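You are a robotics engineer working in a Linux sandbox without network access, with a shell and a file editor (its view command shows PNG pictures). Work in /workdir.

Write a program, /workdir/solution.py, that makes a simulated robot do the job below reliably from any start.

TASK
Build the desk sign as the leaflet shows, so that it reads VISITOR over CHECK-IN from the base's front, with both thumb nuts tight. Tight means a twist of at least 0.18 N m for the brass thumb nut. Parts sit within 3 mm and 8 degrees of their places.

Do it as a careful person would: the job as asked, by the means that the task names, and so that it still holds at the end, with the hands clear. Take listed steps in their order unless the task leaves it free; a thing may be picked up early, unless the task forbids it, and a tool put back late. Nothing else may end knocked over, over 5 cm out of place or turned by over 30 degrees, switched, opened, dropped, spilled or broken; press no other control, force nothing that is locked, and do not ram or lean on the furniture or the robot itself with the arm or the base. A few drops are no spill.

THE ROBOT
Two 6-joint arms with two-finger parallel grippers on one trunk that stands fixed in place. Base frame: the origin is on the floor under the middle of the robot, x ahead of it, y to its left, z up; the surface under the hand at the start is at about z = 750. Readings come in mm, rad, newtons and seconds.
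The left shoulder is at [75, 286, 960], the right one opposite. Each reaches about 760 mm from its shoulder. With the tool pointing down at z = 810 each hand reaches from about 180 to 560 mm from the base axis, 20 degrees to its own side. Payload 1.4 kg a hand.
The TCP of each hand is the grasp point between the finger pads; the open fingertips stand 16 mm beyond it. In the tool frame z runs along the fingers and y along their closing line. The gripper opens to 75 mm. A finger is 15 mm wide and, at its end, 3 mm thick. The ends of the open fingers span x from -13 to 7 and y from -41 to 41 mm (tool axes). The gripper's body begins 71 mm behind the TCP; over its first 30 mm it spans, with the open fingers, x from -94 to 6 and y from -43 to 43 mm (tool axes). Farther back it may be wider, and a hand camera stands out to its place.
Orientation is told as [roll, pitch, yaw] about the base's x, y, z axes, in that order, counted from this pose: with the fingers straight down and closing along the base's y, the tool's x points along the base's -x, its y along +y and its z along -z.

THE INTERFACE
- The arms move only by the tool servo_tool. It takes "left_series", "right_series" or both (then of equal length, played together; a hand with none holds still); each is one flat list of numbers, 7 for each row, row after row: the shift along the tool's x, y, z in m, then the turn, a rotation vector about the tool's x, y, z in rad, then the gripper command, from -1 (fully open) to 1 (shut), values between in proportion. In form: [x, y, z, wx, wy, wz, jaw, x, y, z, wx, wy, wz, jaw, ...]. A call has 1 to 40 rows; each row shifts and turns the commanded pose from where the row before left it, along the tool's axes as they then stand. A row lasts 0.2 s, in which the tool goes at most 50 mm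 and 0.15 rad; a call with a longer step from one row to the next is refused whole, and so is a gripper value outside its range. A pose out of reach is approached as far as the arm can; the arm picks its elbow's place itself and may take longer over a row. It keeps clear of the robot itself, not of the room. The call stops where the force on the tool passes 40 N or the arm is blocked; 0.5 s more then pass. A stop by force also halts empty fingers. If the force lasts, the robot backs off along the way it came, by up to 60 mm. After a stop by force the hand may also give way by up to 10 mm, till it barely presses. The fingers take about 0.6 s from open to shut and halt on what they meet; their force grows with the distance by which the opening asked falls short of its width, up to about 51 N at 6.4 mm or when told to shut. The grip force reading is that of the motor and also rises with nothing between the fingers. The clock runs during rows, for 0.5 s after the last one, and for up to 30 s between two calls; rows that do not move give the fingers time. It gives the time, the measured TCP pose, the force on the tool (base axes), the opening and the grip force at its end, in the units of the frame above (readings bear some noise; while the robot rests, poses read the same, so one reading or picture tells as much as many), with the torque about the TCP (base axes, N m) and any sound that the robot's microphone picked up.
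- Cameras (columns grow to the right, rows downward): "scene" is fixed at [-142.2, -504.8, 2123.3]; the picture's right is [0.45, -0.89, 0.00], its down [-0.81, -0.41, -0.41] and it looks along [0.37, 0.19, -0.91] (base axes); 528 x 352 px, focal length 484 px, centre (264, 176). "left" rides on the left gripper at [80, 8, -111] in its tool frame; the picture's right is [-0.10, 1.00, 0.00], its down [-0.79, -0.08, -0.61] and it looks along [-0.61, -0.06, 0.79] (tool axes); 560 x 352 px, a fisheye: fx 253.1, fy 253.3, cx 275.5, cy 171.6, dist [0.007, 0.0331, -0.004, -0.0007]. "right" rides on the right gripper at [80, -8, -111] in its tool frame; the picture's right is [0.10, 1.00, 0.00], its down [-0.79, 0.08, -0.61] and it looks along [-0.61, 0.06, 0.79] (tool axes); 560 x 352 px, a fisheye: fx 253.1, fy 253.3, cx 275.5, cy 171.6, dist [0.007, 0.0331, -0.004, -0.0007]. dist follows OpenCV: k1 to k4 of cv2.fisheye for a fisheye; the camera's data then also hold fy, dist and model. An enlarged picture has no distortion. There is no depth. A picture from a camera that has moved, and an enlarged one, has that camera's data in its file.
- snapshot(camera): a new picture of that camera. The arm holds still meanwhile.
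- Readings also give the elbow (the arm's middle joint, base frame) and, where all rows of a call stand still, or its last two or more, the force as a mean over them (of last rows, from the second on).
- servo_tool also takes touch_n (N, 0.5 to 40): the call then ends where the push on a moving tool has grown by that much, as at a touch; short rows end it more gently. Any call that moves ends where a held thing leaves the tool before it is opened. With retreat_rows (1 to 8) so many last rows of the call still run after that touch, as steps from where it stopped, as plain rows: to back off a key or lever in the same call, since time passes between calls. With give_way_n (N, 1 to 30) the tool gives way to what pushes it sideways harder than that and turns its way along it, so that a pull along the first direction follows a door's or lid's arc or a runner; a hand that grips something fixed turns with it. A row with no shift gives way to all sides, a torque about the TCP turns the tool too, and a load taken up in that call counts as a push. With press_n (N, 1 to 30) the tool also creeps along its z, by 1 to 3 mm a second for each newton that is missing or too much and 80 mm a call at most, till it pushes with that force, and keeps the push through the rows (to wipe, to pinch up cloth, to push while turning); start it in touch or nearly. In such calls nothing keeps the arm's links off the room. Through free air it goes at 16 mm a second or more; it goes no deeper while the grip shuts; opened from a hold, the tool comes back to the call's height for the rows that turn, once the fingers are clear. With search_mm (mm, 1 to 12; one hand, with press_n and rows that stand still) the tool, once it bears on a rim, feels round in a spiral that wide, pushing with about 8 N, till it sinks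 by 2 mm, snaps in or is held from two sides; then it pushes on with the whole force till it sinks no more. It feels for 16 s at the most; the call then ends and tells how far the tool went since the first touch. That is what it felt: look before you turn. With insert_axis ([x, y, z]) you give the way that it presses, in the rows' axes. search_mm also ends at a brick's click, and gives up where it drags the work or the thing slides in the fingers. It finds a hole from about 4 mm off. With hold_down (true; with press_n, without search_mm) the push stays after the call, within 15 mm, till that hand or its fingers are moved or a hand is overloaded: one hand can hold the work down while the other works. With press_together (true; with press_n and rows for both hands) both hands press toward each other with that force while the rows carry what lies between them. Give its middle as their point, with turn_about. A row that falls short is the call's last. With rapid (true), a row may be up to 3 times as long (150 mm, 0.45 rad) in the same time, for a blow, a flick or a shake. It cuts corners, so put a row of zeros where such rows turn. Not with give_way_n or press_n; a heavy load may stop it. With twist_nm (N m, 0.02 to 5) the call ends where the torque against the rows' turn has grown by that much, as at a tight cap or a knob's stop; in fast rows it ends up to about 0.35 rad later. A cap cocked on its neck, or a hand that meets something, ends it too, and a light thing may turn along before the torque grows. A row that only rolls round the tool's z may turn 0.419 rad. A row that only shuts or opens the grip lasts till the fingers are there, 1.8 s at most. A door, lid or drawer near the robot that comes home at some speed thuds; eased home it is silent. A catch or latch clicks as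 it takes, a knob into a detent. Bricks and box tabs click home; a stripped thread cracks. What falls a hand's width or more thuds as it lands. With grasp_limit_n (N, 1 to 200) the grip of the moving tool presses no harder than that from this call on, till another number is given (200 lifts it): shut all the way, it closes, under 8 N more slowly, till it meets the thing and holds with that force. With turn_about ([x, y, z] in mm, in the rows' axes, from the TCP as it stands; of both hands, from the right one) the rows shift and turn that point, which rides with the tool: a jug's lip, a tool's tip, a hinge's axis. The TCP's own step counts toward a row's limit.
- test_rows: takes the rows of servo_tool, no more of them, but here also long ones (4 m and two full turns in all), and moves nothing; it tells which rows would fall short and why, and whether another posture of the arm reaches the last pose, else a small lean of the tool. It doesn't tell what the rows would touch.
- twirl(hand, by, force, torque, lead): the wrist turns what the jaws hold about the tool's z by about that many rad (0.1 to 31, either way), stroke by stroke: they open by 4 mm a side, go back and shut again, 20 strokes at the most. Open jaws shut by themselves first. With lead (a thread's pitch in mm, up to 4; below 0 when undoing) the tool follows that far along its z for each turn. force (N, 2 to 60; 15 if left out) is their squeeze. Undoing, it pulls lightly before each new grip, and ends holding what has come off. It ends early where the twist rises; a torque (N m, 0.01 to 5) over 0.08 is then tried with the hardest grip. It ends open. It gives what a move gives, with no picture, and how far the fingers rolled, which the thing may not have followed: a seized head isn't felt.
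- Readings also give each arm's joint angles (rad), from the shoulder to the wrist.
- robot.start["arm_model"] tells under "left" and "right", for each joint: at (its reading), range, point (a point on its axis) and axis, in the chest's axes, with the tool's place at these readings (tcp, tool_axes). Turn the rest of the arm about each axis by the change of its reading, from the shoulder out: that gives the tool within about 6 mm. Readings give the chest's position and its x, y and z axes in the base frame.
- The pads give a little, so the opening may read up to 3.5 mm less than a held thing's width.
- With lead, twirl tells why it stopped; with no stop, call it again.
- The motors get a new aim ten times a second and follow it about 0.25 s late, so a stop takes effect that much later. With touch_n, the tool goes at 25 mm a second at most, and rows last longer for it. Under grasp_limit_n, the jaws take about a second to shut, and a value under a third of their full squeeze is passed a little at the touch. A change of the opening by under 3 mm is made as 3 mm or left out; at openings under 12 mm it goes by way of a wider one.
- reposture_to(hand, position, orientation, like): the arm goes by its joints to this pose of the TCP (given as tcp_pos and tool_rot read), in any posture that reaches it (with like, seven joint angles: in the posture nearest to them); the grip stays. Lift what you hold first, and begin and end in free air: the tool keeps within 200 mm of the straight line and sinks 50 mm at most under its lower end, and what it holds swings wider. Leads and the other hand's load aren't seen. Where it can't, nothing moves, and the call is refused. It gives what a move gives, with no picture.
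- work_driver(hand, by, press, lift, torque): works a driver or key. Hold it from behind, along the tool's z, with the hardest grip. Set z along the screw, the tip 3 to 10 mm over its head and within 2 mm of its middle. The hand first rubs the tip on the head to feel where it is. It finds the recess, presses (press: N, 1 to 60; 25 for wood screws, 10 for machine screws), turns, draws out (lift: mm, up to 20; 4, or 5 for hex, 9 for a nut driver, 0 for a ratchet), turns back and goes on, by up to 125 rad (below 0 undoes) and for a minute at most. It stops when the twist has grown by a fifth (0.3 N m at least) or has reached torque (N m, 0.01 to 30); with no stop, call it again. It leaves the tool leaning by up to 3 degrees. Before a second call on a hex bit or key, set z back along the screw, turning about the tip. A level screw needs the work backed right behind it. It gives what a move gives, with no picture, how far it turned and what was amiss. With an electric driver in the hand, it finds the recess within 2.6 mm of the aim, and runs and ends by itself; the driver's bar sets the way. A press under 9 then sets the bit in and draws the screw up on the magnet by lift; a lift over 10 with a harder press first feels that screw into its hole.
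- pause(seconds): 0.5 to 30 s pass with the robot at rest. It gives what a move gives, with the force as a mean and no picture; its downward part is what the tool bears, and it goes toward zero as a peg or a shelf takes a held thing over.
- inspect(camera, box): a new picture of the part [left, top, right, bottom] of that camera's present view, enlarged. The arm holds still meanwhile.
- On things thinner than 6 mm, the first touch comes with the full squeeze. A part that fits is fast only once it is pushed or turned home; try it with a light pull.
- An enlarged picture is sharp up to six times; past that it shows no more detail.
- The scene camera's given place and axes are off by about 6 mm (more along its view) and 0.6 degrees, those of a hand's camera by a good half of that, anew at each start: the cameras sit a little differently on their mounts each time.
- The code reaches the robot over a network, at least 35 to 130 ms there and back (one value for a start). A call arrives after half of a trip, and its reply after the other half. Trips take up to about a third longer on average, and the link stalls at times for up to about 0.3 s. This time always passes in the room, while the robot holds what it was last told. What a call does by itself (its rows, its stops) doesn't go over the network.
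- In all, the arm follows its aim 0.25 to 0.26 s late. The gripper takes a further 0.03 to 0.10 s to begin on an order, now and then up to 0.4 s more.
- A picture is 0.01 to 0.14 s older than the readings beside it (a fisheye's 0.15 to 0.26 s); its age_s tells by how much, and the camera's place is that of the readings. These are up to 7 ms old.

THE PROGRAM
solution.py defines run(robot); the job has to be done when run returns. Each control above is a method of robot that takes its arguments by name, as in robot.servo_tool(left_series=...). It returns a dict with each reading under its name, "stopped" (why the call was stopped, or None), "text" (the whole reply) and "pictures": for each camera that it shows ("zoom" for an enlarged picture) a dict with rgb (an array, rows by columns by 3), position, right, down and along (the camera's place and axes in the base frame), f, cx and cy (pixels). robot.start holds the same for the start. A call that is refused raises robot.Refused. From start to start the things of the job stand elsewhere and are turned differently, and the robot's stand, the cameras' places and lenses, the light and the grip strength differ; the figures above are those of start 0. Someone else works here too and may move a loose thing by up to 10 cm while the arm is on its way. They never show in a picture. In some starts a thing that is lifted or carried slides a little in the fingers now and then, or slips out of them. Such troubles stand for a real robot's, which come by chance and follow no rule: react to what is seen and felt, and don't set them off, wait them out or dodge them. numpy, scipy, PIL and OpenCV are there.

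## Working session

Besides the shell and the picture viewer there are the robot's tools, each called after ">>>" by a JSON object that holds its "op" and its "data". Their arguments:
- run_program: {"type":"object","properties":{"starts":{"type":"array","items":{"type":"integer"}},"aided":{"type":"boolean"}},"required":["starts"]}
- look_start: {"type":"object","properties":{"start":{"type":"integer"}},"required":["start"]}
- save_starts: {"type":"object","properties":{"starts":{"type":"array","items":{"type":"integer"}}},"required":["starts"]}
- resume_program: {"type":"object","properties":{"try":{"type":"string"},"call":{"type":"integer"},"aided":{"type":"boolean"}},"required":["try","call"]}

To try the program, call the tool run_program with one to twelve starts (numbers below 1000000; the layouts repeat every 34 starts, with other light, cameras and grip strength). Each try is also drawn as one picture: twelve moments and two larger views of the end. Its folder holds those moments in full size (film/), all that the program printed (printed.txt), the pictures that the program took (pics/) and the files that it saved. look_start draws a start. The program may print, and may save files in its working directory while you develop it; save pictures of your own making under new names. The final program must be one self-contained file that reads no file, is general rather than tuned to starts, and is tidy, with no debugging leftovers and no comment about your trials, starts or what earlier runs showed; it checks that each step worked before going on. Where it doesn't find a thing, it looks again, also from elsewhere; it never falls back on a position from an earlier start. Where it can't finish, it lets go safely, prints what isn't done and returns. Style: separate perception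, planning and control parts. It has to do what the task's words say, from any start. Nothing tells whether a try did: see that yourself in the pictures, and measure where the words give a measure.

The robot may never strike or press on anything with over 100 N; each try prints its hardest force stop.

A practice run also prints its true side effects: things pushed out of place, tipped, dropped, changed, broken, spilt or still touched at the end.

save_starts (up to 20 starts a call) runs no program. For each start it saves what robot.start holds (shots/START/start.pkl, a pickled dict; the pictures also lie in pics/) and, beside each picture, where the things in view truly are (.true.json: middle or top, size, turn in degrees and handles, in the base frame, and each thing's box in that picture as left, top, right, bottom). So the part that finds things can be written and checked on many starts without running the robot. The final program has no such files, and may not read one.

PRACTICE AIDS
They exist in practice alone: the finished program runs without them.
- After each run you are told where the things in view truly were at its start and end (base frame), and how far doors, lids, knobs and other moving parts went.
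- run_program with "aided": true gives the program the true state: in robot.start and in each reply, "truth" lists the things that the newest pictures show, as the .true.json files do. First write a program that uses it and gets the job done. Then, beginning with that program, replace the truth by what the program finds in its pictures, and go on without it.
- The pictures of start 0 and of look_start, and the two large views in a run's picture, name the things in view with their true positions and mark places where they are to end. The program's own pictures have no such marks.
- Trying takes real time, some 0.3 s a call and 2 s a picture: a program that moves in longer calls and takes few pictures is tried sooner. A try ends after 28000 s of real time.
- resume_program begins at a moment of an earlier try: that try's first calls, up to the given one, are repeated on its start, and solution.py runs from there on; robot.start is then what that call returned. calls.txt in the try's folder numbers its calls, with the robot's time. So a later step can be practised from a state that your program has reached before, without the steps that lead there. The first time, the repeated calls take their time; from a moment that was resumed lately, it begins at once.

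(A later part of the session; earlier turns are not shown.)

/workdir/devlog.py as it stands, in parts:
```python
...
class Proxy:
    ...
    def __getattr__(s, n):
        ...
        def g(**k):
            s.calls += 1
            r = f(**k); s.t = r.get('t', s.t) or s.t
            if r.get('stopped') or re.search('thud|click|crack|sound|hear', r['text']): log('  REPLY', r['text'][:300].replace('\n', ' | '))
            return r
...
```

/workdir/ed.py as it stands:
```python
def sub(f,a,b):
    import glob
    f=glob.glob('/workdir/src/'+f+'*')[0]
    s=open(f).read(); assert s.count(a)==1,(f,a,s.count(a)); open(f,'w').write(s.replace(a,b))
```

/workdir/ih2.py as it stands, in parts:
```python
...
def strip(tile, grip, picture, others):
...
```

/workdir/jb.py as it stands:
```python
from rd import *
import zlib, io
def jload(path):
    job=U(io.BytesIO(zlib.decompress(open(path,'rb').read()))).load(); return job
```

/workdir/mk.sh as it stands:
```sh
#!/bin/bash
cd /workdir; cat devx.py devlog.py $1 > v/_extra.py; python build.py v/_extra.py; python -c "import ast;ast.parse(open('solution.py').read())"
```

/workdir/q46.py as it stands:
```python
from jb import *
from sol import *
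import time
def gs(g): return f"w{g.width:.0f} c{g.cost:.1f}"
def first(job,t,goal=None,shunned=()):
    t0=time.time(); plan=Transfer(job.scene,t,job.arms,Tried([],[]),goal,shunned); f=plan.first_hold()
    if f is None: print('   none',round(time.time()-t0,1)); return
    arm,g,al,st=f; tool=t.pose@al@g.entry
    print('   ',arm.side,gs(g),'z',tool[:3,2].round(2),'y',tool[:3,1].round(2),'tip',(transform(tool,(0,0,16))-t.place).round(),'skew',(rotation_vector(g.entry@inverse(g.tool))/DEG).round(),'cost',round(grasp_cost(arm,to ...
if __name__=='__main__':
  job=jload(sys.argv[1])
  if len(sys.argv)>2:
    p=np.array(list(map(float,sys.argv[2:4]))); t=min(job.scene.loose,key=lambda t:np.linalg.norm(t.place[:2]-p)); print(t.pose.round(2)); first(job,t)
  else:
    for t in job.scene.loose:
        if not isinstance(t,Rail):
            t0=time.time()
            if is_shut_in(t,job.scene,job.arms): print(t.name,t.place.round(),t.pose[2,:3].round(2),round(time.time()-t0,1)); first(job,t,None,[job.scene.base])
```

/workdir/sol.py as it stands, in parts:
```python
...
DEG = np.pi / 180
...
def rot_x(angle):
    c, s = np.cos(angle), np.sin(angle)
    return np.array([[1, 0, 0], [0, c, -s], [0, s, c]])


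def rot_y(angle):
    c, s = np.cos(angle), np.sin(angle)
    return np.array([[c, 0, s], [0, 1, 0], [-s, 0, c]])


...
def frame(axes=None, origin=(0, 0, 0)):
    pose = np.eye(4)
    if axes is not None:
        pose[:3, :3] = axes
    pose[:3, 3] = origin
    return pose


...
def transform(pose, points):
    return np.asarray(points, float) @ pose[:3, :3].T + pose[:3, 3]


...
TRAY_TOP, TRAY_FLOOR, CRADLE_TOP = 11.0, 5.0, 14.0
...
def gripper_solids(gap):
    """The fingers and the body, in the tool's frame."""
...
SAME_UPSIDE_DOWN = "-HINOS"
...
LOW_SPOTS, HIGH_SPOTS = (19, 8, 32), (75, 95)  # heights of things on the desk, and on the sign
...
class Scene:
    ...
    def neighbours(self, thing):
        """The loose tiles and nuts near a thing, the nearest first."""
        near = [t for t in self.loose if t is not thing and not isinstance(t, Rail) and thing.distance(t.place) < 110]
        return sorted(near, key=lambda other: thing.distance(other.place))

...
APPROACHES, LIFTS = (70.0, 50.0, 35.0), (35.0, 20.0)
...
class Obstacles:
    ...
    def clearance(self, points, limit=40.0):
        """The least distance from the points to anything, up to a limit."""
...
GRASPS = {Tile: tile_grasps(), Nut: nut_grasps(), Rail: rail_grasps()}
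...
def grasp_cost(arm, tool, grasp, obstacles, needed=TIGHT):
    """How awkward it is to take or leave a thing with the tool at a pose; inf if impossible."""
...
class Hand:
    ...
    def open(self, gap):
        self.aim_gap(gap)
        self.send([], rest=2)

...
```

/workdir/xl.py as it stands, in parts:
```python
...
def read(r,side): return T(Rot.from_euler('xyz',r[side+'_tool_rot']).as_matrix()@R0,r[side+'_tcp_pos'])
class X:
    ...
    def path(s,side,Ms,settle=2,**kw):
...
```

```bash
cd /workdir && cat src/50_find.py
```

```text
# ======================================================================================
# Perception: finding the things
# ======================================================================================

WORK_LOW, WORK_HIGH = np.array([100.0, -860.0]), np.array([800.0, 600.0])
LOW_SPOTS, HIGH_SPOTS = (19, 8, 32), (75, 95)  # heights of things on the desk, and on the sign
STOREY = POST_STEPS[1][1] - POST_STEPS[0][1]


def level_grid(height, step, low=WORK_LOW, high=WORK_HIGH):
    x, y = np.meshgrid(np.arange(low[0], high[0], step), np.arange(low[1], high[1], step),
                       indexing="ij")
    return np.stack([x, y, np.full_like(x, height)], -1)


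def poll(pictures, name, points, far=480.0, things=()):
    """In how many pictures each point is seen, and in what share of them it has that colour."""
    views, hits = np.zeros(points.shape[:-1]), np.zeros(points.shape[:-1])
    for picture in pictures:
        near = ((points - picture.eye)**2).sum(-1) < far**2
        if near.any():
            seen, hit = picture.shows(name, points[near])
            clear = ~picture.hidden(points[near], things)
            views[near] += seen & clear
            hits[near] += hit & clear
    return views, hits / np.maximum(views, 1)


def shades(pictures, points, far):
    """The log brightness of the points in each picture, masked where they aren't seen."""
    layers = []
    for picture in pictures:
        seen = picture.shows("open", points)[0] & (((points - picture.eye)**2).sum(-1) < far**2)
        grey = np.log(sample(picture.rgb.mean(2), picture.project(points)) + 6)
        layers.append(np.ma.array(grey, mask=~seen))
    return np.ma.stack(layers)


def match_pattern(evidence, grid, pattern, yaws, apart, count):
    """The best poses on the desk of a pattern in a map, with their scores."""
    step = grid[1, 0, 0] - grid[0, 0, 0]
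    offsets = level_grid(0, step, (-190, -190), (190.5, 190.5))
    best, turn = np.full(evidence.shape, -np.inf), np.zeros(evidence.shape)
    for yaw in yaws:
        kernel = sum(weight * region / region.sum() for weight, region
                     in pattern(*np.moveaxis(offsets @ rot_z(yaw), 2, 0)[:2]))
        score = cv2.filter2D(evidence.astype(np.float32), -1, kernel.astype(np.float32),
                             borderType=cv2.BORDER_CONSTANT)
        turn[score > best] = yaw
        best = np.maximum(best, score)
    matches = []
    for _ in range(count):
        cell = np.unravel_index(best.argmax(), best.shape)
        pose = frame(rot_z(turn[cell]), (*grid[cell][:2], DESK))
        matches.append((best[cell], pose))
        best[np.all(np.abs(transform(inverse(pose), grid)[..., :2]) < apart, axis=-1)] = -np.inf
    return matches


def wood_strips(pictures, half_width, height, yaws):
    """Poses on the desk of the long wooden strips, the most distinct first."""
    def pattern(x, y):
        across, along = np.abs(x) - half_width, np.abs(y) - HALF_LENGTH
        return ((1.0, (across < 0) & (along < 0)), (-0.8, (np.abs(across - 11) < 9) & (along < 0)),
                (-0.2, (across < 0) & (np.abs(along - 11) < 9)))

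    grid = level_grid(DESK + height, 2.0)
    near_views, near_share = poll(pictures, "wood", grid)
    views, share = poll(pictures, "wood", grid, 750.0)
    evidence = (2 * np.where(near_views > 0, near_share, share) - 1) * (views > 0)
    return [pose for score, pose in match_pattern(evidence, grid, pattern, yaws, (24, 300), 10)
            if score > 0.6]


def find_base(pictures):
    """The strip that bears the posts."""
    def post_score(pose):
        scores = []
        for post in Base.posts:
            around = level_grid(0, 3.0, (-9, -9), (10, 10)) + (*post, 0)
            points = transform(pose, around[:, :, None] + np.arange(30, 110, 10)[:, None] * UP)
            scores.append(poll(pictures, "brass", points)[1].mean(-1).max())
        return max(scores) + min(scores)

    strips = wood_strips(pictures, 20, BASE_TOP - 6, np.arange(-45, 46, 1.5) * DEG)
    scores = [post_score(pose) for pose in strips]
    return Base(strips[np.argmax(scores)]) if scores and max(scores) > 0.5 else None


def rail_strips(pictures, base):
    """Likely poses of rails that lie about."""
    return [raised(pose, CRADLE_TOP) for pose in wood_strips(pictures, 14, 20, np.arange(-90, 90, 1.5) * DEG)
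            if abs(transform(inverse(base.pose), pose[:3, 3])[0]) > 25]


def find_rails(pictures, base):
    """The rails that lie level: for each kind the one that fits best."""
    found = {}
    for pose in rail_strips(pictures, base):
        rails = [Rail(pose, slotted) for slotted in (False, True)]
        fits = [refine(rail, pictures, [base], (8, 5, 3, 2), LEVEL, 650) for rail in rails]
        slotted = int(fits[1] > 0.6 and fits[1] > fits[0] - 0.15)
        if fits[slotted] > max(0.5, found.get(slotted, (0,))[0]):
            found[slotted] = fits[slotted], rails[slotted]
    return [rail for _, rail in found.values()]


def best_fit(thing, starts, pictures, others, least):
    """A list that holds the thing as it fits best from one of these starts, each a pose, a spread
    and a handicap; an empty one if it fits no better than `least`."""
    def fit_from(start):
        thing.pose, spread, handicap = start
        refine(thing, pictures, others, (8, 5, 3), spread, 650)
        return refine(thing, pictures, others, (3, 2), spread, 650, UNSURE) - handicap, thing.pose

    fit, thing.pose = max(map(fit_from, starts), key=lambda result: result[0], default=(0.0, None))
    return [thing] * bool(fit > least)


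def find_stray_rail(rail, pictures, base, others):
    """A list that holds the rail if it lies anywhere but at another's place, level or leaning."""
    poses = [pose for pose in rail_strips(pictures, base)
             if all(other.distance(pose[:3, 3]) > 5 for other in others if isinstance(other, Rail))]
    starts = [(pose, *freedom) for pose in poses for freedom in ((LEVEL, 0.0), (LEANING, 0.06))]
    return best_fit(rail, starts, pictures, others, 0.45)


def find_on_posts(thing, pictures, base, others):
    """A list that holds the rail or the nut if it hangs on the posts, and else nothing."""
    def agreement_at(pose):
        thing.pose = base.pose @ pose
        return agreement(sight_all(pictures, [thing], 4, others))

    def spanning(heights):
        return [frame(rot_x((far - near) / (2 * POST_Y)), (near + far) / 2 * UP)
                for near in heights for far in heights if abs(far - near) < 60]

    if isinstance(thing, Nut):
        poses = [shift(*post, height) for post in Base.posts for height in NUT_SEAT + np.arange(0, 15, 3.5)]
        poses = [pose for pose in poses if all(other.distance(transform(base.pose @ pose, (8, 0, 0))) > 0
                                               for other in others if isinstance(other, Nut))]
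        steps = []
    else:
        poses = spanning(np.arange(thing.seat, POST_TIP, 7.0))
        steps = spanning([top for _, top in POST_STEPS if top >= thing.seat])
    spread = np.r_[2 * DEG, 2 * DEG, 0.5 * DEG, 1.5, 1.0, 4.0]
    starts = [(base.pose @ pose, spread, 0.0) for pose in sorted(poses, key=agreement_at)[-1:] + steps]
    return best_fit(thing, starts, pictures, others, 0.55)


def find_trays(pictures):
    def pattern(x, y):
        inside = np.maximum(np.abs(x) - 100, np.abs(y) - 85)
        slot = np.min([np.maximum(np.abs(x - a) - 6.5, np.abs(y - b) - 15.5) for a, b in Tray.slots], 0)
        return ((-1.0, slot < 0), (1.0, (slot > 1) & (slot < 8)),
                (1.0, np.abs(inside + 4) < 3), (-1.0, np.abs(inside - 4) < 3))

    grid = level_grid(DESK + TRAY_TOP, 2.0)
    layers = shades(pictures, grid, 430.0)
    detail = np.ma.stack([layer - cv2.blur(layer.data, (15, 15)) for layer in layers])
    evidence = np.clip(detail.mean(0).filled(0), -0.12, 0.12)
    matches = match_pattern(evidence, grid, pattern, np.arange(-30, 31, 1.5) * DEG, (170, 150), 2)
    return [Tray(pose) for score, pose in matches if score > 0.1]


def find_leaflet(pictures, base):
    """The leaning plane behind the base that shows the leaflet's dark plan of the sign."""
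    def board(x, y, yaw):
        return base.pose @ frame(rot_z(yaw), (x, y, 0))

    step, low = 4.0, np.array([130.0, -330.0, 0.0])
    volume = np.stack([level_grid(z, step, low[:2], (450, 260)) for z in np.arange(0, 84, step)], 2)
    layers = shades(pictures, transform(base.pose, volume), 620.0)
    shade = (layers - np.ma.median(layers.reshape(len(layers), -1), axis=1)[:, None, None, None])
    shade = shade.mean(0).filled(0)
    y, z = (a.ravel() for a in np.meshgrid(np.arange(-215, -4, 5.0), np.arange(18, 90, 3.0)))
    border = (np.abs(np.c_[y, z] - Leaflet.plan_middle[1:]) - Leaflet.plan_half[1:]).max(1)
    dark, light = np.abs(border + 4) < 3, np.abs(border - 5) < 4
    probes = transform(Leaflet.face, np.c_[0 * y, y, z][dark | light])
    weights = (light / light.sum() - dark / dark.sum())[dark | light]
    places = level_grid(0, 3.0, (150, -90), (350, 110)).reshape(-1, 3)
    results = []
    for yaw in np.arange(-20, 21, 2) * DEG:
        cells = (places[:, None] + probes @ rot_z(yaw).T - low) / step
        scores = ndimage.map_coordinates(shade, np.moveaxis(cells, 2, 0), order=1) @ weights
        results.append((scores.max(), *places[scores.argmax(), :2], yaw))
    score, *where = max(results)
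    if score < 0.25:
        return None
    leaflet = Leaflet(board(*where))
    refine(leaflet, pictures, [base], (8, 5, 3, 2), ON_LEVEL, 650)
    return leaflet


def settled(pose, within=5 * DEG):
    """The pose set level if it is nearly so, and whether it was."""
    axis = np.abs(pose[2, :3]).argmax()
    upright = pose[:3, axis] * np.sign(pose[2, axis])
    if upright[2] < np.cos(within):
        return pose, False
    turn = unit(np.cross(upright, UP)) * np.arccos(min(upright[2], 1))
    return nudged(pose, np.r_[turn, 0, 0, 0]), True


def coloured_spots(pictures, colour, known, heights):
    """Spots that have the colour in nearly all the pictures that show them."""
    spots = []
    for height in heights:
        grid = level_grid(DESK + height, 3.0)
        views, share = poll(pictures, colour, grid, 520.0)
        marked = (views >= 2) & (share > 0.65)
        for thing in known:
            marked[marked] = thing.distance(grid[marked]) > 5
        labels = ndimage.label(marked)[0]
        weight = ndimage.uniform_filter(marked * 1.0, 5) * marked
        while weight.max() > 0.35:
            cell = np.unravel_index(weight.argmax(), weight.shape)
            around = (np.linalg.norm(grid - grid[cell], axis=-1) < 30) & (labels == labels[cell])
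            spot = grid[around].mean(0)
            weight[around] = 0
            if all(np.linalg.norm((spot - other)[:2]) > 22 for other in spots):
                spots.append(spot)
    return spots


class Hull:
    """The volume around a spot that has a colour in all pictures."""

    STEP = 2.5

    def __init__(self, pictures, colour, spot):
        self.floor = DESK + STOREY * (spot[2] - DESK > STOREY)
        self.low = np.r_[spot[:2] - 50, self.floor - 10]
        heights = np.arange(self.low[2], spot[2] + 55, self.STEP)
        volume = np.stack([level_grid(z, self.STEP, self.low, self.low + 101) for z in heights], 2)
        self.share = np.clip((poll(pictures, colour, volume, 520.0)[1] - 0.4) / 0.5, 0, 1)

    def fill(self, inside, shell, axes, origins):
        """For many poses, how well a shape's inner points are in and its outer points are out."""
        points = np.einsum("nij,pj->inp", axes, np.r_[inside, shell]) + origins.T[:, :, None]
        values = ndimage.map_coordinates(self.share, (points - self.low[:, None, None]) / self.STEP,
                                         order=1)
        sunk = np.maximum(self.floor + 1 - points[2, :, :len(inside)].min(1), 0)
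        return values[:, :len(inside)].mean(1) - 0.7 * values[:, len(inside):].mean(1) - 0.05 * sunk

    def best_pose(self, inside, shell, axes, origins, spread):
        """Improve the best of these poses by random steps; gives its score and the pose."""
        random = np.random.default_rng(0)
        for scale in (1, 0.8, 0.6, 0.4, 0.25):
            parents = np.repeat(np.argsort(-self.fill(inside, shell, axes, origins))[:5], 30)
            steps = random.normal(0, scale, (len(parents), 6)) * spread
            steps[::30] = 0
            axes = Rotation.from_rotvec(steps[:, :3]).as_matrix() @ axes[parents]
            origins = origins[parents] + steps[:, 3:]
        scores = self.fill(inside, shell, axes, origins)
        return scores.max(), frame(axes[scores.argmax()], origins[scores.argmax()])


def tile_guesses(hull, spot, plain):
    """Likely poses of a tile: standing, on its side, flat, and leaning."""
    lattice = np.array(list(itertools.product((-1, 0, 1), (-1, -0.4, 0.4, 1), (-1, -0.5, 0, 0.5, 1))))
    inside = lattice * (TILE / 2 - 2)
    shell = np.concatenate([np.where(np.arange(3) == k, lattice * (TILE / 2 + 3.5), inside)[
        np.abs(lattice[:, k]) == 1] for k in range(3)])
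    random, count, level, leaning = np.random.default_rng(0), 500, [], []
    rests = [(np.eye(3), 26), (np.eye(3), 37), (np.eye(3), 46), (rot_x(np.pi / 2), 17), (rot_x(np.pi / 2), 27),
             (rot_y(np.pi / 2), 6), (rot_y(np.pi / 2), 17), (rot_y(np.pi / 2), 27)]
    for rest, height in rests[:1 if plain else None]:
        axes = Rotation.from_euler("z", random.uniform(0, np.pi, count)).as_matrix() @ rest
        origins = np.c_[spot[:2] + random.uniform(-13, 13, (count, 2)), np.full(count, hull.floor + height)]
        level.append((*hull.best_pose(inside, shell, axes, origins, np.r_[0, 0, 0.15, 2.5, 2.5, 0]), LEVEL))
        if not plain and height < 30:
            leaning.append((*hull.best_pose(inside, shell, axes, origins, np.r_[[0.2] * 3, [3.0] * 3]), FREE))
    return level[:1] + sorted(level[1:], key=lambda g: -g[0]) + sorted(leaning, key=lambda g: -g[0])


def nut_guesses(hull, spot, plain):
    """Likely poses of a nut: upright, and with its axis in other directions."""
    inside = np.r_[circle(10.5, 6, 10), circle(10.5, -1, 10), circle(5, 3, 5), circle(7, -6, 8)]
    shell = np.r_[circle(16, 6, 12), circle(16, -1, 12), circle(7, 11, 6), circle(13, -7, 8),
                  circle(6, -11, 5)]
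    random, count, guesses = np.random.default_rng(0), 200, []
    turns = [rot_z(yaw * DEG) @ rot_y(tilt * DEG)
             for tilt in (25, 50, 90, 130, 160) for yaw in range(0, 360, 45)] + [rot_y(np.pi)]
    for turn in [np.eye(3), *turns * (not plain)]:
        origins = np.c_[spot[:2] + random.uniform(-9, 9, (count, 2)), hull.floor + random.uniform(8, 32, count)]
        pose = hull.best_pose(inside, shell, np.tile(turn, (count, 1, 1)), origins, np.r_[0, 0, 0, 2, 2, 2])
        guesses.append((*pose, FREE if guesses else LEVEL))
    return guesses[:1] + sorted(guesses[1:], key=lambda g: -g[0])[:24]


def fit_at(kind, pictures, spot, others, plain=False, wobble=None):
    """The tile or nut at a spot, with how well it agrees; the plainest pose that fits wins."""
    guess = tile_guesses if kind is Tile else nut_guesses
    guesses = guess(Hull(pictures, kind.colour, spot), spot, plain)
    top, best = max(guess[0] for guess in guesses), (0.0, None)
    for number, (score, pose, spread) in enumerate(guesses):
        if score < max(0.25, top - 0.25 if number else 0):
            continue
        thing = kind(pose)
        fit = refine(thing, pictures, others, (4, 2.5, 2), spread, wobble=wobble)
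        if fit > best[0] + (0.06 if spread is FREE and best[1] and settled(best[1].pose)[1] else 0):
            best = fit, thing
        if best[0] > 0.78:
            break
    return best


def find_loose(kind, pictures, others, plain=False, least=0.3, wobble=None, heights=LOW_SPOTS):
    """The tiles, or the nuts, that the pictures show besides those among the other things."""
    found = []
    known = [t for t in others if isinstance(t, (kind, Leaflet)) or (kind is Nut and isinstance(t, Base))]
    pictures = [picture.blind_to([t for t in others if isinstance(t, kind)]) for picture in pictures]
    for spot in coloured_spots(pictures, kind.colour, known, heights):
        if any(thing.distance(spot) < 3 for thing in found):
            continue
        fit, thing = fit_at(kind, pictures, spot, [*others, *found], plain, wobble)
        if fit > least and all(t.distance(thing.place) > 3 for t in [*found, *known]):
            found.append(thing)
    return found


def grounded(thing):
    """A thing's pose, moved onto the desk if it seems to lie in it or just over it."""
    lift = thing.corners[:, 2].min() - DESK
    return raised(thing.pose, -lift) if lift < 2 else thing.pose


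def resting(thing):
    """What is expected of a thing's pose: level if it nearly is so, on the desk if near it."""
    pose, level = settled(thing.pose, 4 * DEG)
    if not level:
        return thing.pose, FREE
    lift = pose[2, 3] - DESK - (np.abs(pose[2, :3]) @ TILE / 2 if isinstance(thing, Tile) else 0)
    if isinstance(thing, Base) or (isinstance(thing, Tile) and abs(lift) < 2):
        return raised(pose, -lift), ON_LEVEL
    return pose, LEVEL


def sight_all(pictures, things, reach, others=()):
    return [p.sight(thing, reach, [*things, *others]) for p in pictures for thing in things
            if np.linalg.norm(p.eye - thing.place) < 480 + min(thing.radius, 170)]


def calibrate_arm(arm, pictures):
    """Fit one arm's errors to its own pictures; gives its fingers' sighting and its base."""
    def standing(tile):
        return raised(settled(tile.pose)[0], SPOT_HEIGHT - 2 - tile.place[2]), UPRIGHT

    fingers = sight_fingers(arm, pictures)
    align_roughly(arm, pictures)
    tiles = find_loose(Tile, pictures, [], plain=True, least=0.4)
    for reach in (5, 4, 3):
        sightings = sight_all(pictures, tiles, reach)
        adjust([fingers, *sightings], {t: standing(t) for t in tiles}, [arm], tolerance=reach)
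        tiles = [t for t in tiles if agreement([s for s in sightings if s.thing is t]) > 0.4]
    base = find_base(pictures)
    if base is not None:
        refine(base, pictures, tiles, (10, 6, 4), np.r_[[2 * DEG] * 3, [10.0] * 3], 700)
        level = frame(rot_z(heading(base.pose[:3, 0])), (*base.place[:2], DESK))
        for reach in (4, 3):
            loose = {base: (level, ON_LEVEL), **{t: standing(t) for t in tiles}}
            sightings = sight_all(pictures, [base, *tiles], reach)
            adjust([fingers, *sightings], loose, [arm], tolerance=reach)
        if agreement([s for s in sightings if s.thing is base]) < 0.3:
            base = None
    return fingers, base
```

```bash
cd /workdir && cat src/60_scene.py src/70_plan.py
```

```text
# ======================================================================================
# Perception: the scene
# ======================================================================================

PART_COUNTS = {Tile: len(LOWER_ROW + UPPER_ROW), Nut: 2, Rail: 2}
ON_SPOT = np.r_[1e-5, 1e-5, 1 * DEG, 3.0, 3.0, 1.0]


class Scene:
    """What is on the desk: the base, other things that stay, loose parts and built-in parts."""

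    def __init__(self, surveys):
        """Fit the arms and all things to the pictures of both arms, the leading arm's first."""
        fingers, bases = zip(*(calibrate_arm(arm, pictures) for arm, pictures in surveys.items()))
        if None in bases:
            raise Trouble("the base is not seen")
        self.base, self.loose, self.built = bases[0], [], []
        for arm, base in zip(surveys, bases):
            arm.carry(self.base.pose @ inverse(base.pose))
        pictures = sum(surveys.values(), [])
        for picture in pictures:
            picture.update()
        self.trays = find_trays(pictures)
        self.fixtures = [*self.trays, *filter(None, [find_leaflet(pictures, self.base)])]
        self.loose += find_rails(pictures, self.base)
        self.loose += find_loose(Tile, pictures, self.things())
        fitted = [self.base, *self.loose]
        for reach in (3, 2):
            sightings = sight_all(pictures, fitted, reach, self.fixtures)
            adjust([*fingers, *sightings], {thing: resting(thing) for thing in fitted}, list(surveys))
        self.loose += find_loose(Nut, pictures, self.things())
        for tile in self.all_loose(Tile):
            guess_face(tile, pictures, self.things(tile))
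        self.stand = Stand(np.eye(4))
        refine(self.stand, pictures, [], (20, 10, 5, 3), ON_LEVEL, 1500)
        self.extent = ConvexHull(np.concatenate(
            [thing.corners for thing in [self.base, *self.trays, *self.loose]])[:, :2]).equations
        self.cradles = [self._cradle_under(rail) for rail in self.all_loose(Rail)]
        self.fixtures += [self.stand, *self.cradles]

    def _cradle_under(self, rail):
        yaw = np.arctan(np.tan(heading(rail.pose[:3, 0])))
        return Cradle(frame(rot_z(yaw), (*rail.place[:2], DESK)) @ shift(Cradle.lanes[not rail.slotted], 0, 0))

    def things(self, *without):
        return [t for t in [self.base, *self.fixtures, *self.loose, *self.built] if t not in without]

    def all_loose(self, kind):
        return [thing for thing in self.loose if isinstance(thing, kind)]

    def lacks(self, kind):
        return sum(isinstance(thing, kind) for thing in self.things()) < PART_COUNTS[kind]

    def in_the_way(self):
        """The loose things that lie where the sign is being built."""
        room = Solid.box((-36, -HALF_LENGTH - 2, BASE_TOP - 2), (36, HALF_LENGTH + 2, POST_TIP))
        return [t for t in self.loose if room.distance(transform(inverse(self.base.pose), t.corners)).min() < 0]

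    def on_posts(self, thing):
        """Whether a post passes through a thing."""
        axes = np.array([(*post, height) for post in Base.posts for height in np.arange(BASE_TOP, POST_TIP + 1, 2)])
        return not isinstance(thing, Tile) and thing.distance(transform(self.base.pose, axes)).min() < 0

    def neighbours(self, thing):
        """The loose tiles and nuts near a thing, the nearest first."""
        near = [t for t in self.loose if t is not thing and not isinstance(t, Rail) and thing.distance(t.place) < 110]
        return sorted(near, key=lambda other: thing.distance(other.place))

    def forget(self, thing):
        self.loose = [t for t in self.loose if t is not thing]
        self.built = [t for t in self.built if t is not thing]

    def loosen(self, thing):
        self.forget(thing)
        self.loose.append(thing)

    def build_in(self, thing, pose):
        self.forget(thing)
        self.built.append(thing)
        thing.pose = pose

    def gone(self, pictures, views):
        """The loose things whose colour is missing where they should be."""
        def is_gone(thing):
            core = transform(thing.pose, thing.core)
            count, share = poll(pictures, thing.colour, core, 400.0, self.things(thing))
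            return count.mean() >= 0.8 * views and share[count > 0].mean() < 0.55

        return [thing for thing in self.loose if is_gone(thing)]

    def update(self, pictures):
        """Forget what is gone, and find what is lacking."""
        for thing in self.gone(pictures, 2):
            self.forget(thing)
        for slotted in {True, False} - {thing.slotted for thing in self.things() if isinstance(thing, Rail)}:
            arguments = Rail(None, slotted), pictures, self.base, self.things()
            self.loose += find_on_posts(*arguments) or find_stray_rail(*arguments)
        for tile in self._find_new(Tile, pictures):
            guess_face(tile, pictures, self.things())
            self.loose.append(tile)
        if self.lacks(Nut):
            self.loose += find_on_posts(Nut(None), pictures, self.base, self.things())
            self.loose += self._find_new(Nut, pictures)

    def _find_new(self, kind, pictures):
        """The tiles, or the nuts, that lie on the desk or on the sign and aren't known yet."""
        def is_borne(thing):
            return (thing.corners[:, 2].min() < DESK + 35
                    or any(part.distance(thing.place) < thing.radius for part in [self.base, *self.built]))

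        heights = LOW_SPOTS + HIGH_SPOTS * bool(self.built)
        found = find_loose(kind, pictures, self.things(), least=0.45, wobble=UNSURE, heights=heights)
        for thing in found:
            thing.pose = grounded(thing)
        return list(filter(is_borne, found))

    def find_sign(self, pictures):
        """Find the base anew; what is built on it goes along."""
        sign = [self.base, *self.built]
        places = [inverse(self.base.pose) @ thing.pose for thing in sign]

        def move_to(pose):
            for thing, place in zip(sign, places):
                thing.pose = pose @ place

        def fit_from(pose):
            for reach in (14, 8, 4, 2):
                move_to(pose)
                fit, pose = refine(self.base, pictures, self.built, [reach], ON_LEVEL, 650), self.base.pose
            return fit, pose

        starts = [base.pose for base in (self.base, find_base(pictures)) if base is not None]
        move_to(max(map(fit_from, starts), key=lambda result: result[0])[1])

    def confirm(self, thing, pictures):
        """Whether close pictures show a loose thing about where it was; if so, correct its place."""
        yaw_shows = np.hypot(*thing.pose[:2, 2]) if isinstance(thing, Nut) else 1.0
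        seen, spread = copy.copy(thing), np.r_[1e-5, 1e-5, 1e-5 + 6 * DEG * yaw_shows, 9.0, 9.0, 0.5]
        fit = refine(seen, pictures, self.things(thing), (7, 4, 2), spread, wobble=UNSURE)
        turn, move = np.linalg.norm(difference(thing.pose, seen.pose).reshape(2, 3), axis=1)
        if fit < 0.5 or turn > 12 * DEG or move > 10:
            return False
        thing.pose = seen.pose
        return True

    def expected(self, thing, host, picture, suspect=None):
        """The pose that a part of the sign should have for the camera that took this picture. The
        host tells it; if too little of that shows, the base or a rail other than the suspect one."""
        guides = [part for part in [*self.built[::-1], self.base] if isinstance(part, (Base, Rail))]
        for guide in dict.fromkeys(part for part in [host, *guides] if part is not suspect):
            seen = copy.copy(guide)
            if refine(seen, [picture], self.things(guide), (4, 2, 1), ON_SPOT) > 0.3:
                return seen.pose @ inverse(guide.pose) @ thing.pose
        raise Trouble("the sign is not seen where it should be", self.base)

    def as_seen(self, host, picture):
        """A copy of the base or of a built-in rail, placed as it lies for that camera."""
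        seen = copy.copy(host)
        seen.pose = self.expected(host, host, picture)
        return seen

    def sits(self, tile, host, picture):
        """Whether a built-in tile shows its letter at the right place; None if it can't be seen."""
        offset = letter_offset(tile.letter, self.expected(tile, host, picture), picture, self.things(tile))
        return None if offset is None else bool(np.all(np.abs(offset) <= (2.5, 5.0)))

    def rise(self, thing, point, host, picture):
        """How far a point of a built-in part is seen over its place; inf if the part isn't there."""
        seen = copy.copy(thing)
        seen.pose = expected = self.expected(thing, host, picture, suspect=thing)
        lever = max(np.linalg.norm(point), 60.0)
        spread = np.r_[2.0 / lever, 1 * DEG, 0.5 / lever, 0.5, 2.0, 3.0]
        fit = refine(seen, [picture], self.things(thing), (6, 3, 1.5), spread)
        return (transform(seen.pose, point) - transform(expected, point))[2] if fit > 0.4 else np.inf


def find_in_hand(thing, grip, picture, others):
    """Where a held thing is in the tool's frame. It may have slid along the pads; the farther,
    the better that has to explain the picture."""
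    def fit_from(slide, reaches, scale):
        thing.pose = picture.tool @ twist_frame(slide) @ grip
        turn, aside = thing.slack
        spread = np.r_[turn, scale * DEG, turn, scale, aside, scale]
        fit = refine(thing, [picture], others, reaches, spread_along(picture.tool, spread))
        change = difference(picture.tool @ grip, thing.pose)
        turned, moved = np.linalg.norm(change[:3]) / DEG, np.linalg.norm(change[3:])
        return fit - thing.steadiness * (turned + moved) - 0.025 * scale, fit, thing.pose

    found = [fit_from(np.zeros(6), (3, 2, 1), 1.0)]
    if found[0][1] < 0.7:
        found += [fit_from(np.array([0, turn * DEG, 0, x, 0, z]), (6, 3, 2, 1), 3.0)
                  for turn in (0, -15, 15) for x, z in ((0, 0), (-6, 0), (6, 0), (0, -6), (0, 6), (0, 12))]
    _, fit, thing.pose = max(found, key=lambda result: result[0])
    if fit < 0.35:
        raise Trouble(f"{thing.name} is not seen in the hand")
    return inverse(picture.tool) @ thing.pose


# ======================================================================================
# Planning: free space and routes
# ======================================================================================

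APPROACHES, LIFTS = (70.0, 50.0, 35.0), (35.0, 20.0)
TIGHT, ROOMY, GUARD = 2.0, 16.0, 8.0
LEVERS = np.array([400.0, 400.0, 350.0, 240.0, 170.0, 60.0])
CARRY_POSTURE = np.array([0.0, 0.1, 1.6, np.pi - 1.7, 0.0, 0.0])


def surface_points(solid, step):
    """Points on the faces of a solid that is a box, or two rectangles joined by planes."""
    corners = solid.corners.reshape(2, 2, 2, 3)
    shares = [np.linspace(0, 1, int(np.abs(np.diff(corners, axis=k)).max() / step) + 2) for k in range(3)]
    weights = [np.c_[1 - share, share] for share in shares]
    points = np.einsum("ia,jb,kc,abcx->ijkx", *weights, corners)
    outer = np.ones(points.shape[:3], bool)
    outer[1:-1, 1:-1, 1:-1] = False
    return points[outer]


@functools.lru_cache(maxsize=None)
def gripper_points(gap):
    """Points on the fingers, the body, the wrist and the camera, in the tool's frame."""
    *fingers, body, wrist = gripper_solids(gap)
    camera = [Solid.box((-12, -14, -130), (66, 14, -113)), Solid.box((64, -24, -141), (101, 24, -103))]
    rings = [circle(32, z, 12, (-44, 0)) for z in range(-200, -101, 25)]
    return np.concatenate([*(surface_points(finger, 7.0) for finger in fingers),
                           *(surface_points(piece, 9.0) for piece in [body, *camera]), *rings])


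def load_points(thing, grip):
    """Points on a held thing, in the tool's frame."""
    points = [s.corners if len(s.corners) > 8 else surface_points(s, 8.0) for s in thing.solids]
    return transform(grip, np.concatenate(points))


class Obstacles:
    """The desk and the convex pieces of some things, for quick questions of distance."""

    def __init__(self, things):
        pieces = [(thing.pose, solid) for thing in things for solid in thing.bulk]
        corners = [transform(pose, solid.corners) for pose, solid in pieces]
        self.low, self.high = np.array([(c.min(0), c.max(0)) for c in corners]).transpose(1, 0, 2)
        self.planes = [solid.planes @ inverse(pose) for pose, solid in pieces]

    def clearance(self, points, limit=40.0):
        """The least distance from the points to anything, up to a limit."""
        low, high = points.min(0), points.max(0)
        room = min(limit, low[2] - DESK)
        gaps = np.maximum(self.low - high, low - self.high).max(1)
        for k in np.flatnonzero(gaps < max(room, 0)):
            reach = max(room, 0)
            near = points[points[:, 2] < self.high[k, 2] + reach]
            near = near[np.all((near > self.low[k] - reach) & (near < self.high[k] + reach), 1)]
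            if len(near):
                room = min(room, (near @ self.planes[k][:, :3].T + self.planes[k][:, 3]).max(1).min())
        return room

    def room(self, tool, read, points, limit=40.0):
        """The same for points of a tool. The robot itself keeps a margin from its stand, and in
        that goes by the pose that it reads."""
        guarded = Stand.solids[0].distance(transform(read, points)).min() - GUARD
        return self.clearance(transform(tool, points), min(limit, guarded))

    def allow_links(self, arm, joints):
        skeleton = arm.skeleton(joints)
        return self.clearance(np.r_[np.linspace(skeleton[1], skeleton[2], 6), skeleton[3:]], 51.0) > 50

    def allow(self, arm, joints, points, needed):
        """Whether a posture keeps the tool's points that far from all, and the links clear."""
        return (self.room(arm.true_tool(joints), arm.forward(joints), points, needed + 1) > needed
                and self.allow_links(arm, joints))

    def allow_leg(self, arm, start, end, points, needed):
        """The same for the straight way between two postures."""
        count = int(np.abs((end - start) * [500, 500, 450, 300, 250, 200]).max() / 12) + 2
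        way = np.linspace(start, end, count)[np.argsort(np.arange(count) * 0.618 % 1)]
        return all(self.allow(arm, joints, points, needed) for joints in way)


def backed(tool, distance):
    return tool @ shift(0, 0, -distance)


def roomy_along(arm, joints, path, points, obstacles):
    """The postures of a path that are in roomy space, as far as it is no tighter than its start;
    each with its number."""
    needed = min(obstacles.room(arm.true_tool(joints), arm.forward(joints), points) - 1.5, ROOMY)
    for number, posture in enumerate(path):
        if posture is None or arm.room(posture) < 0.01 or not obstacles.allow_leg(
                arm, joints, posture, points, needed):
            return
        if obstacles.allow(arm, posture, points, ROOMY):
            yield number, posture
        joints = posture


def ways_up(arm, joints, points, obstacles):
    """Ways upward from a posture into roomy space, as (cost, postures)."""
    tool, heights = arm.true_tool(joints), (20, 45, 75, 110, 150, 190)
    inward = -unit(np.r_[(tool[:3, 3] - arm.foot)[:2], 0])
    ways = [(0.0, [joints])] if obstacles.allow(arm, joints, points, ROOMY) else []
    for lean in (0.0, 0.7, -0.4):
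        path = (arm.joints_for(shift(*(height * (UP + lean * inward))) @ tool) for height in heights)
        ways += [(heights[k] * (1 + abs(lean)), [joints, posture])
                 for k, posture in roomy_along(arm, joints, path, points, obstacles)]
    for cost, way in list(ways):
        high = CARRY_POSTURE.copy()
        high[[0, 5]] = way[-1][[0, 5]]
        ways.append((cost + 400, [*way, high]))
    return ways


def ways_out(arm, joints, points, obstacles):
    """Ways that first leave a posture in any direction and then go upward."""
    ways = ways_up(arm, joints, points, obstacles)
    directions = unit(np.random.default_rng(0).normal((0, -0.7, 0, 0, 0, 0), 1, (150, 6))) / LEVERS
    paths = (joints + np.outer((15, 35, 60, 90), direction) for direction in directions)
    exits = (found[-1][1] for found in (list(roomy_along(arm, joints, path, points, obstacles))
                                        for path in paths) if found)
    for posture in itertools.islice(exits, 4):
        ways += [(cost + 100, [joints, *way]) for cost, way in ways_up(arm, posture, points, obstacles)]
    return ways


def plan_route(arm, start, goal, points, obstacles):
    """The lowest clear route between two postures, as a list of postures; None if none."""
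    @functools.lru_cache(maxsize=None)
    def clear(first, second):
        return obstacles.allow_leg(arm, np.array(first), np.array(second), points, ROOMY)

    for escapes in (ways_up, ways_out):
        pairs = itertools.product(*(escapes(arm, end, points, obstacles) for end in (start, goal)))
        for (_, up), (_, down) in sorted(pairs, key=lambda pair: pair[0][0] + pair[1][0]):
            legs = [*(way[-2:] for way in (up, down) if way[-1][1] == CARRY_POSTURE[1]), (up[-1], down[-1])]
            if all(clear(*map(tuple, leg)) for leg in legs):
                return [*up[1:], *down[::-1]]
    return None


# ======================================================================================
# Planning: where to look from
# ======================================================================================

SURVEY = {
    "left": [(440, 220, 975, 95, 0, -10), (270, 160, 985, 75, 0, 0), (380, 40, 975, 40, 0, -12),
             (290, 30, 985, -15, 0, -10), (260, 130, 960, -80, 0, 0), (450, 130, 960, -90, -15, 10),
             (460, 330, 975, -95, 10, 0), (260, 400, 975, -85, 0, 0), (240, 330, 985, -20, 0, 0)],
    "right": [(290, -230, 985, 0, 0, 0), (250, -60, 975, 30, -8, 0), (400, -120, 975, -60, 0, 15),
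              (430, -330, 965, -105, 0, 0), (260, -380, 985, -100, 10, 0), (400, -500, 965, -115, 0, 10),
              (220, -560, 975, -50, -5, 0), (260, -660, 975, 35, 0, 0), (470, -540, 975, 65, 5, -12),
              (250, -440, 960, 75, -10, 0), (430, -300, 950, 95, 0, 0), (330, -140, 945, 100, -20, 0),
              (250, -230, 985, 115, 10, -15)]}
PARKED = {"left": (200, 520, 985, 55), "right": (200, -520, 985, -55)}

Target = namedtuple("Target", "thing points normal facing used apart")


def read_posture(arm, place):
    """The joints for a place given as x, y, z and yaw, pitch, roll in degrees."""
    return arm.backward(tool_down(place[:3], *np.array(place[3:]) * DEG))


def survey_postures(arm, attempt):
    """High postures from which one arm sees its half of the desk; others at each attempt."""
    change = np.array([0.1 * np.sin(2.2 * attempt), 0, 0.03 * (attempt % 3), 0, 0, 0])
    postures = [read_posture(arm, place) + change for place in SURVEY[arm.side]]
    return [joints * [1, 1, 1, 1, 1, 1 - 0.25 * (attempt % 2)] for joints in postures]


def face_target(tile, used):
    """A tile's letter face, to be seen from ahead, and not again from the places used."""
    return Target(tile, transform(tile.pose, face_points((9, 13))[::13, ::18].reshape(-1, 3)),
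                  -tile.pose[:3, 0], (0.4, 1.0), used, 15 * DEG)


def spot_target(thing, place, size, used):
    """What is at a place, to be seen aslant from above, and from another side than before."""
    return Target(thing, place + np.r_[circle(size, 4, 4), [(0, 0, 4)]], UP, (0.55, 0.93), used, 40 * DEG)


class Lookouts:
    """Postures all over the desk from which one arm's camera can look."""

    def __init__(self, arm, lens, base):
        self.arm, self.lens = arm, lens
        reaches = [arm.backward(tool_down((60 + out, arm.foot[1], height), 0, pitch * DEG))
                   for out in (170, 250, 330, 400, 460, 520) for height in (860, 940)
                   for pitch in (-25, 0, 20)]
        postures = np.array([joints + np.array([azimuth, 0, 0, 0, 0, spin]) * DEG for joints in reaches
                             for azimuth in range(-72, 73, 12) for spin in range(-108, 109, 36)])
        postures = postures[arm.room(postures) > 0.05]
        tools = np.array([arm.true_tool(joints) for joints in postures])
        x, y = tools[:, :2, 3].T
        keep = (x > 170) & (x < base.place[0] + 190) & (np.abs(y - base.place[1]) < 520)
        keep &= y * np.sign(arm.foot[1]) > -220
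        self.postures, self.cameras = postures[keep], tools[keep] @ arm.true_mount

    def worths(self, target):
        """How well each lookout shows a target, if nothing is in between."""
        eyes, middle = self.cameras[:, :3, 3], target.points.mean(0)
        local = np.einsum("npi,nij->npj", target.points - eyes[:, None], self.cameras[:, :3, :3])
        good = self.lens.shows_at("open", self.lens.pixels(local))[0].all(1)
        good &= (unit(local)[..., 2] > 0.68).all(1)
        ways, distance = unit(eyes - middle), np.linalg.norm(eyes - middle, axis=1)
        facing = ways @ target.normal
        good &= (facing > target.facing[0]) & (facing < target.facing[1]) & (distance < 520)
        for eye in target.used:
            good &= ways @ unit(eye - middle) < np.cos(target.apart)
        return good * (1 + np.minimum(facing, 0.7) * 250 / np.maximum(distance, 200))

    def choose(self, targets, scene, joints):
        """The best lookout for these targets: its score, its posture and the targets it shows."""
        worths = np.array([self.worths(target) for target in targets]).T
        effort = (np.abs(self.postures - joints) * [0.4, 0.3, 0.3, 0.2, 0.2, 0.15]).max(1)
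        hopes = np.where(worths.any(1), worths.sum(1) - effort, -np.inf)
        obstacles, best = Obstacles(scene.things()), (-np.inf, None, [])
        for k in np.argsort(-hopes)[:300]:
            if hopes[k] <= best[0]:
                break
            if obstacles.allow(self.arm, self.postures[k], gripper_points(MAX_GAP), 30.0):
                view = self.lens.seen_from(self.postures[k])
                shown = [i for i in np.flatnonzero(worths[k])
                         if not view.hidden(targets[i].points, scene.things(targets[i].thing), 1.5).any()]
                score = worths[k, shown].sum() - effort[k]
                if shown and score > best[0]:
                    best = score, self.postures[k], [targets[i] for i in shown]
        return best
```

```bash
cd /workdir && awk 'length>120{print FILENAME": "FNR": "length": "$0}' src/*.py; python - <<'E'
import ast,re,sys
src=open('sol.py').read(); tree=ast.parse(src)
names=set()
for n in ast.walk(tree):
    if isinstance(n,(ast.FunctionDef,ast.ClassDef)): names.add(n.name)
    elif isinstance(n,ast.Name) and isinstance(n.ctx,ast.Store): names.add(n.id)
    elif isinstance(n,ast.Attribute) and isinstance(n.ctx,ast.Store): names.add(n.attr)
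    elif isinstance(n,ast.alias): names.add((n.asname or n.name))
print([n for n in sorted(names) if len(re.findall(r'\b'+re.escape(n)+r'\b',src))<2])
# unused args / locals
for f in ast.walk(tree):
    if isinstance(f,ast.FunctionDef):
        loads={n.id for n in ast.walk(f) if isinstance(n,ast.Name) and isinstance(n.ctx,ast.Load)}
        stores={n.id for n in ast.walk(f) if isinstance(n,ast.Name) and isinstance(n.ctx,ast.Store)}|{a.arg for a in f.args.args}
        u=[s for s in stores-loads if s not in('_','self')]
        if u: print(f.name,f.lineno,u)
E
grep -n "#" sol.py | grep -v "=====" | cut -c1-170
```

```text
src/90_worker.py: 183: 122:             if obstacles.clearance(transform(tool, points)) > 7 and grasp_cost(hand.arm, tool, grasp, obstacles) < np.inf:
['TRAY_FLOOR', '_mask_blue', '_mask_brass', '_mask_open', '_mask_wood']
gripper_points 1686 ['wrist']
outline 508 ['eye']
outline 590 ['eye']
36:# Geometry
157:# Models: the arms
160:SIZES = np.array([264.0, 252.24, 44.0, 0.0, 166.3])  # upper arm, forearm, from wrist to TCP
313:# Models: the things of the job and the gripper
315:# Every part's x points away from the reader, its y to the reader's left and its z up.
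328:# What tells the inner side of an edge from the outer one; from RIDGE on any change will do.
403:    slack = (0.5 * DEG, 0.5)  # how far it may be off square and off the middle between the pads
404:    steadiness = 0.016  # the agreement that it takes to believe in a slide, per mm or degree
639:# Perception: pictures
642:# For each cue: the weights of the log colours, the least level inside, the least step across the
643:# edge, the pixels by which the edge shows too far inward, and its roughness in mm.
863:# Perception: fitting arms and things to what is seen
866:# How far a picture's pose may be off: in the survey to which the arm is fitted, and elsewhere.
1019:# Perception: finding the things
1023:LOW_SPOTS, HIGH_SPOTS = (19, 8, 32), (75, 95)  # heights of things on the desk, and on the sign
1388:# Perception: the letters
1467:# Perception: the scene
1665:# Planning: free space and routes
1806:# Planning: where to look from
1896:# Planning: grasps, and changes of grasp by way of the desk
1972:# What may be changed in a grasp: skews about the vertical and about a level axis and a roll about the
1973:# closing line, in degrees; shifts along the tool's x and z, and how much less the fingers open.
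1984:# How a part may be let go on the desk, how it then rests, and what that costs.
2251:# Planning: the parts' places
2336:# Control: one hand
2573:# Control: fitting the parts
2891:# Control: both hands at the desk
3147:# The job
```

```bash
cd /workdir && cat > /tmp/p.py <<'E'
from ed import sub
sub('00','''Parts: geometry and models, perception, planning, control, the job.
Lengths are in mm, angles in rad, poses are 4 x 4 matrices in the robot's base frame.
''','''Perception fits edge models of the parts, and the arms' own errors, to the hand cameras' pictures.
Planning chooses views, grasps and routes. Control moves the soft joints and fits the parts by feel.
The job takes the leaflet's steps in their order and checks each one.

Lengths are in mm, angles in rad, poses are 4 x 4 matrices in the robot's base frame.
''')
sub('30','TRAY_TOP, TRAY_FLOOR, CRADLE_TOP = 11.0, 5.0, 14.0','TRAY_TOP, CRADLE_TOP = 11.0, 14.0')
sub('30','''        same = not self.stood and (self.letter is None or self.letter in SAME_UPSIDE_DOWN)
        return [np.eye(4), *[frame(rot_x(np.pi))] * same]
''','''        if self.stood or (self.letter is not None and self.letter not in SAME_UPSIDE_DOWN):
            return [np.eye(4)]
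        return [np.eye(4), frame(rot_x(np.pi))]
''')
sub('30','''STROKES = {
''','''# The middle lines of the letters' strokes, to the right and upward from the middle of the face.
STROKES = {
''')
sub('30','''FINGER_SECTIONS = (''','''# Cross sections of a finger: their z, the x of their back edge and their thickness.
FINGER_SECTIONS = (''')
sub('50','''    return [thing] * bool(fit > least)
''','''    return [thing] if fit > least else []
''')
sub('50','''    for turn in [np.eye(3), *turns * (not plain)]:
''','''    for turn in [np.eye(3)] if plain else [np.eye(3), *turns]:
''')
sub('60','''        heights = LOW_SPOTS + HIGH_SPOTS * bool(self.built)
''','''        heights = LOW_SPOTS + HIGH_SPOTS if self.built else LOW_SPOTS
''')
sub('70','''    *fingers, body, wrist = gripper_solids(gap)
''','''    *fingers, body, _ = gripper_solids(gap)
''')
sub('70','''APPROACHES, LIFTS = (70.0, 50.0, 35.0), (35.0, 20.0)
TIGHT, ROOMY, GUARD = 2.0, 16.0, 8.0
LEVERS = np.array([400.0, 400.0, 350.0, 240.0, 170.0, 60.0])
''','''APPROACHES, LIFTS = (70.0, 50.0, 35.0), (35.0, 20.0)  # straight ways to and from a grasp, the best first
TIGHT, ROOMY, GUARD = 2.0, 16.0, 8.0  # clearances: at a grasp, on a route, and from the robot's stand
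LEVERS = np.array([400.0, 400.0, 350.0, 240.0, 170.0, 60.0])  # about how far each joint moves the tool per rad
''')
sub('70','''SURVEY = {
''','''# Places of the tools in the robot's own reach, as x, y, z and yaw, pitch, roll in degrees.
SURVEY = {
''')
sub('75','''        asides = (0, -13, 13, -19, 19)[:1 + 2 * (axis < 2) * ((steep < 0.9) * 1 + (steep < 0.7))]
        forward = [7 * np.cross(closing, np.round(approach))] * int(axis == 0 and steep > 0.9)
''','''        asides = (0,) if axis == 2 or steep >= 0.9 else (0, -13, 13) if steep >= 0.7 else (0, -13, 13, -19, 19)
        forward = [7 * np.cross(closing, np.round(approach))] if axis == 0 and steep > 0.9 else []
''')
sub('75','''          *((rot_y(way * release * DEG), rot_y(way * rest * DEG), cost) for way in (-1, 1)''','''          *((rot_y(way * release * DEG), rot_y(way * rest * DEG), cost) for way in (-1, 1)''')
sub('80','''HALF_BAND = np.array([0.004, 0.015, 0.015, 0.010, 0.012, 0.011])
TRIM_GAIN = np.array([1.0, 1.0, 0.7, 0.75, 1.0, 1.0])
STIFFNESS = np.array([80.0, 80.0, 80.0, 10.0, 10.0, 10.0]) * 1000
''','''HALF_BAND = np.array([0.004, 0.015, 0.015, 0.010, 0.012, 0.011])  # how far each joint stops short
TRIM_GAIN = np.array([1.0, 1.0, 0.7, 0.75, 1.0, 1.0])
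STIFFNESS = np.array([80.0, 80.0, 80.0, 10.0, 10.0, 10.0]) * 1000  # N mm per rad
''')
sub('85','''    SEATING_TWIST, TIGHT_TWIST, FULL_TWIST, TIGHTENING_LEAD = 0.08, 0.24, 0.3, 3.4 * DEG
''','''    SEATING_TWIST, TIGHT_TWIST, FULL_TWIST = 0.08, 0.24, 0.3  # N m; the task asks for 0.18
    TIGHTENING_LEAD = 3.4 * DEG
''')
sub('90','''            if obstacles.clearance(transform(tool, points)) > 7 and grasp_cost(hand.arm, tool, grasp, obstacles) < np.inf:
''','''            clear = obstacles.clearance(transform(tool, points)) > 7
            if clear and np.isfinite(grasp_cost(hand.arm, tool, grasp, obstacles)):
''')
sub('95','''        for thing in self.scene.neighbours(self.scene.base) * (self.troubles[self.CLEARING] < 4):
''','''        if self.troubles[self.CLEARING] >= 4:
            return
        for thing in self.scene.neighbours(self.scene.base):
''')
E
PYTHONPATH=. python /tmp/p.py
cat > build.py <<'E'
import glob,sys
def source(dev=False):
    fs=sorted(glob.glob('/workdir/src/*.py'))
    return '\n\n\n'.join(open(f).read().strip('\n') for f in fs).rstrip()+'\n'
if __name__=='__main__':
    open('/workdir/sol.py','w').write(source())
    if len(sys.argv)>1:
        extra=open(sys.argv[1]).read() if sys.argv[1]!='final' else ''
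        open('/workdir/solution.py','w').write(source()+('\n\n'+extra if extra else ''))
E
cp sol.py /tmp/sol_old.py; python build.py; python - <<'E'
import sys; sys.path.insert(0,'/tmp')
import numpy as np, sol, sol_old
a,b=sol.GRASPS[sol.Tile],sol_old.GRASPS[sol_old.Tile]
print(len(a),len(b),all(np.allclose(x.tool,y.tool) and x.cost==y.cost for x,y in zip(a,b)))
E
sed -i "s/re.search('thud|click|crack|sound|hear', r\['text'\])/re.search('thud|click|crack|sound|hear|short', r['text'])/" devlog.py; grep -c "hear|short" devlog.py; awk 'length>120' sol.py | wc -l
```

```text
1560 1560 True
1
0
```

```bash
cd /workdir && for f in runs/0{38,39,40,41,42,43}_*/log.txt; do n=$(grep -c "search Rail" $f); if [ $n -gt 0 ]; then echo "$f $n $(tail -1 $(dirname $f)/printed.txt)"; grep -A3 "search Rail" $f | grep "now" | grep -o "Rail@\[[^]]*\]" | tr '\n' ' ' | cut -c1-200; echo; fi; done; ls -d runs/0{38,39,40,41,42,43}_* | wc -l; for f in runs/0{38,39,40,41}_*/printed.txt; do grep -q "due 0" $f || echo "$f: $(cat $f | tr '\n' ' ' | cut -c1-220)"; done
```

```text
runs/040_start70/log.txt 8 t 2179 recoveries 9 due 5 the top rail
Rail@[ 418 -277  750] Rail@[ 418 -277  750] Rail@[ 418 -277  750] Rail@[ 418 -277  750] Rail@[ 418 -277  750] Rail@[ 418 -277  750] Rail@[ 418 -277  750] Rail@[ 419 -277  750] 

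runs/040_start82/log.txt 8 t 3014 recoveries 8 due 0 
Rail@[ 311 -249  880] Rail@[ 311 -249  881] Rail@[ 309 -249  876] 

runs/041_start100/log.txt 1 t 1586 recoveries 9 due 7 tile O in slot 6 of the upper row
Rail@[ 502 -300  764] Rail@[ 408 -298  814] 

runs/042_start131/log.txt 1 t 2402 recoveries 1 due 0 
Rail@[ 402 -201  764] 

runs/042_start46/log.txt 1 t 2781 recoveries 3 due 0 
Rail@[ 393 -195  765] 

50
runs/038_start35/printed.txt: 
runs/039_start51/printed.txt: None 
runs/040_start70/printed.txt: t 2179 recoveries 9 due 5 the top rail 
runs/040_start74/printed.txt: t 2176 recoveries 9 due 3 tightening the right nut 
runs/041_start100/printed.txt: t 1586 recoveries 9 due 7 tile O in slot 6 of the upper row 
runs/041_start95/printed.txt: t 2308 recoveries 9 due 2 starting the left nut 
runs/041_start97/printed.txt: t 1252 recoveries 9 due 9 tile I in slot 4 of the upper row 
```

```bash
cd /workdir && ./mk.sh e8.py && python q46.py runs/040_start70/$(ls runs/040_start70 | grep job | tail -1) 418 -277
```

```text
[[   1.     -0.01   -0.    418.55]
 [   0.01    1.      0.   -276.64]
 [   0.     -0.      1.    749.91]
 [   0.      0.      0.      1.  ]]
    right w28 c10.1 z [ 0. -0. -1.] y [1.   0.01 0.  ] tip [   1. -158.    3.] skew [0. 0. 0.] cost 2.8 stage (array([ 454., -267.,  764.]), array([0., 0., 1.])) 0.3
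```

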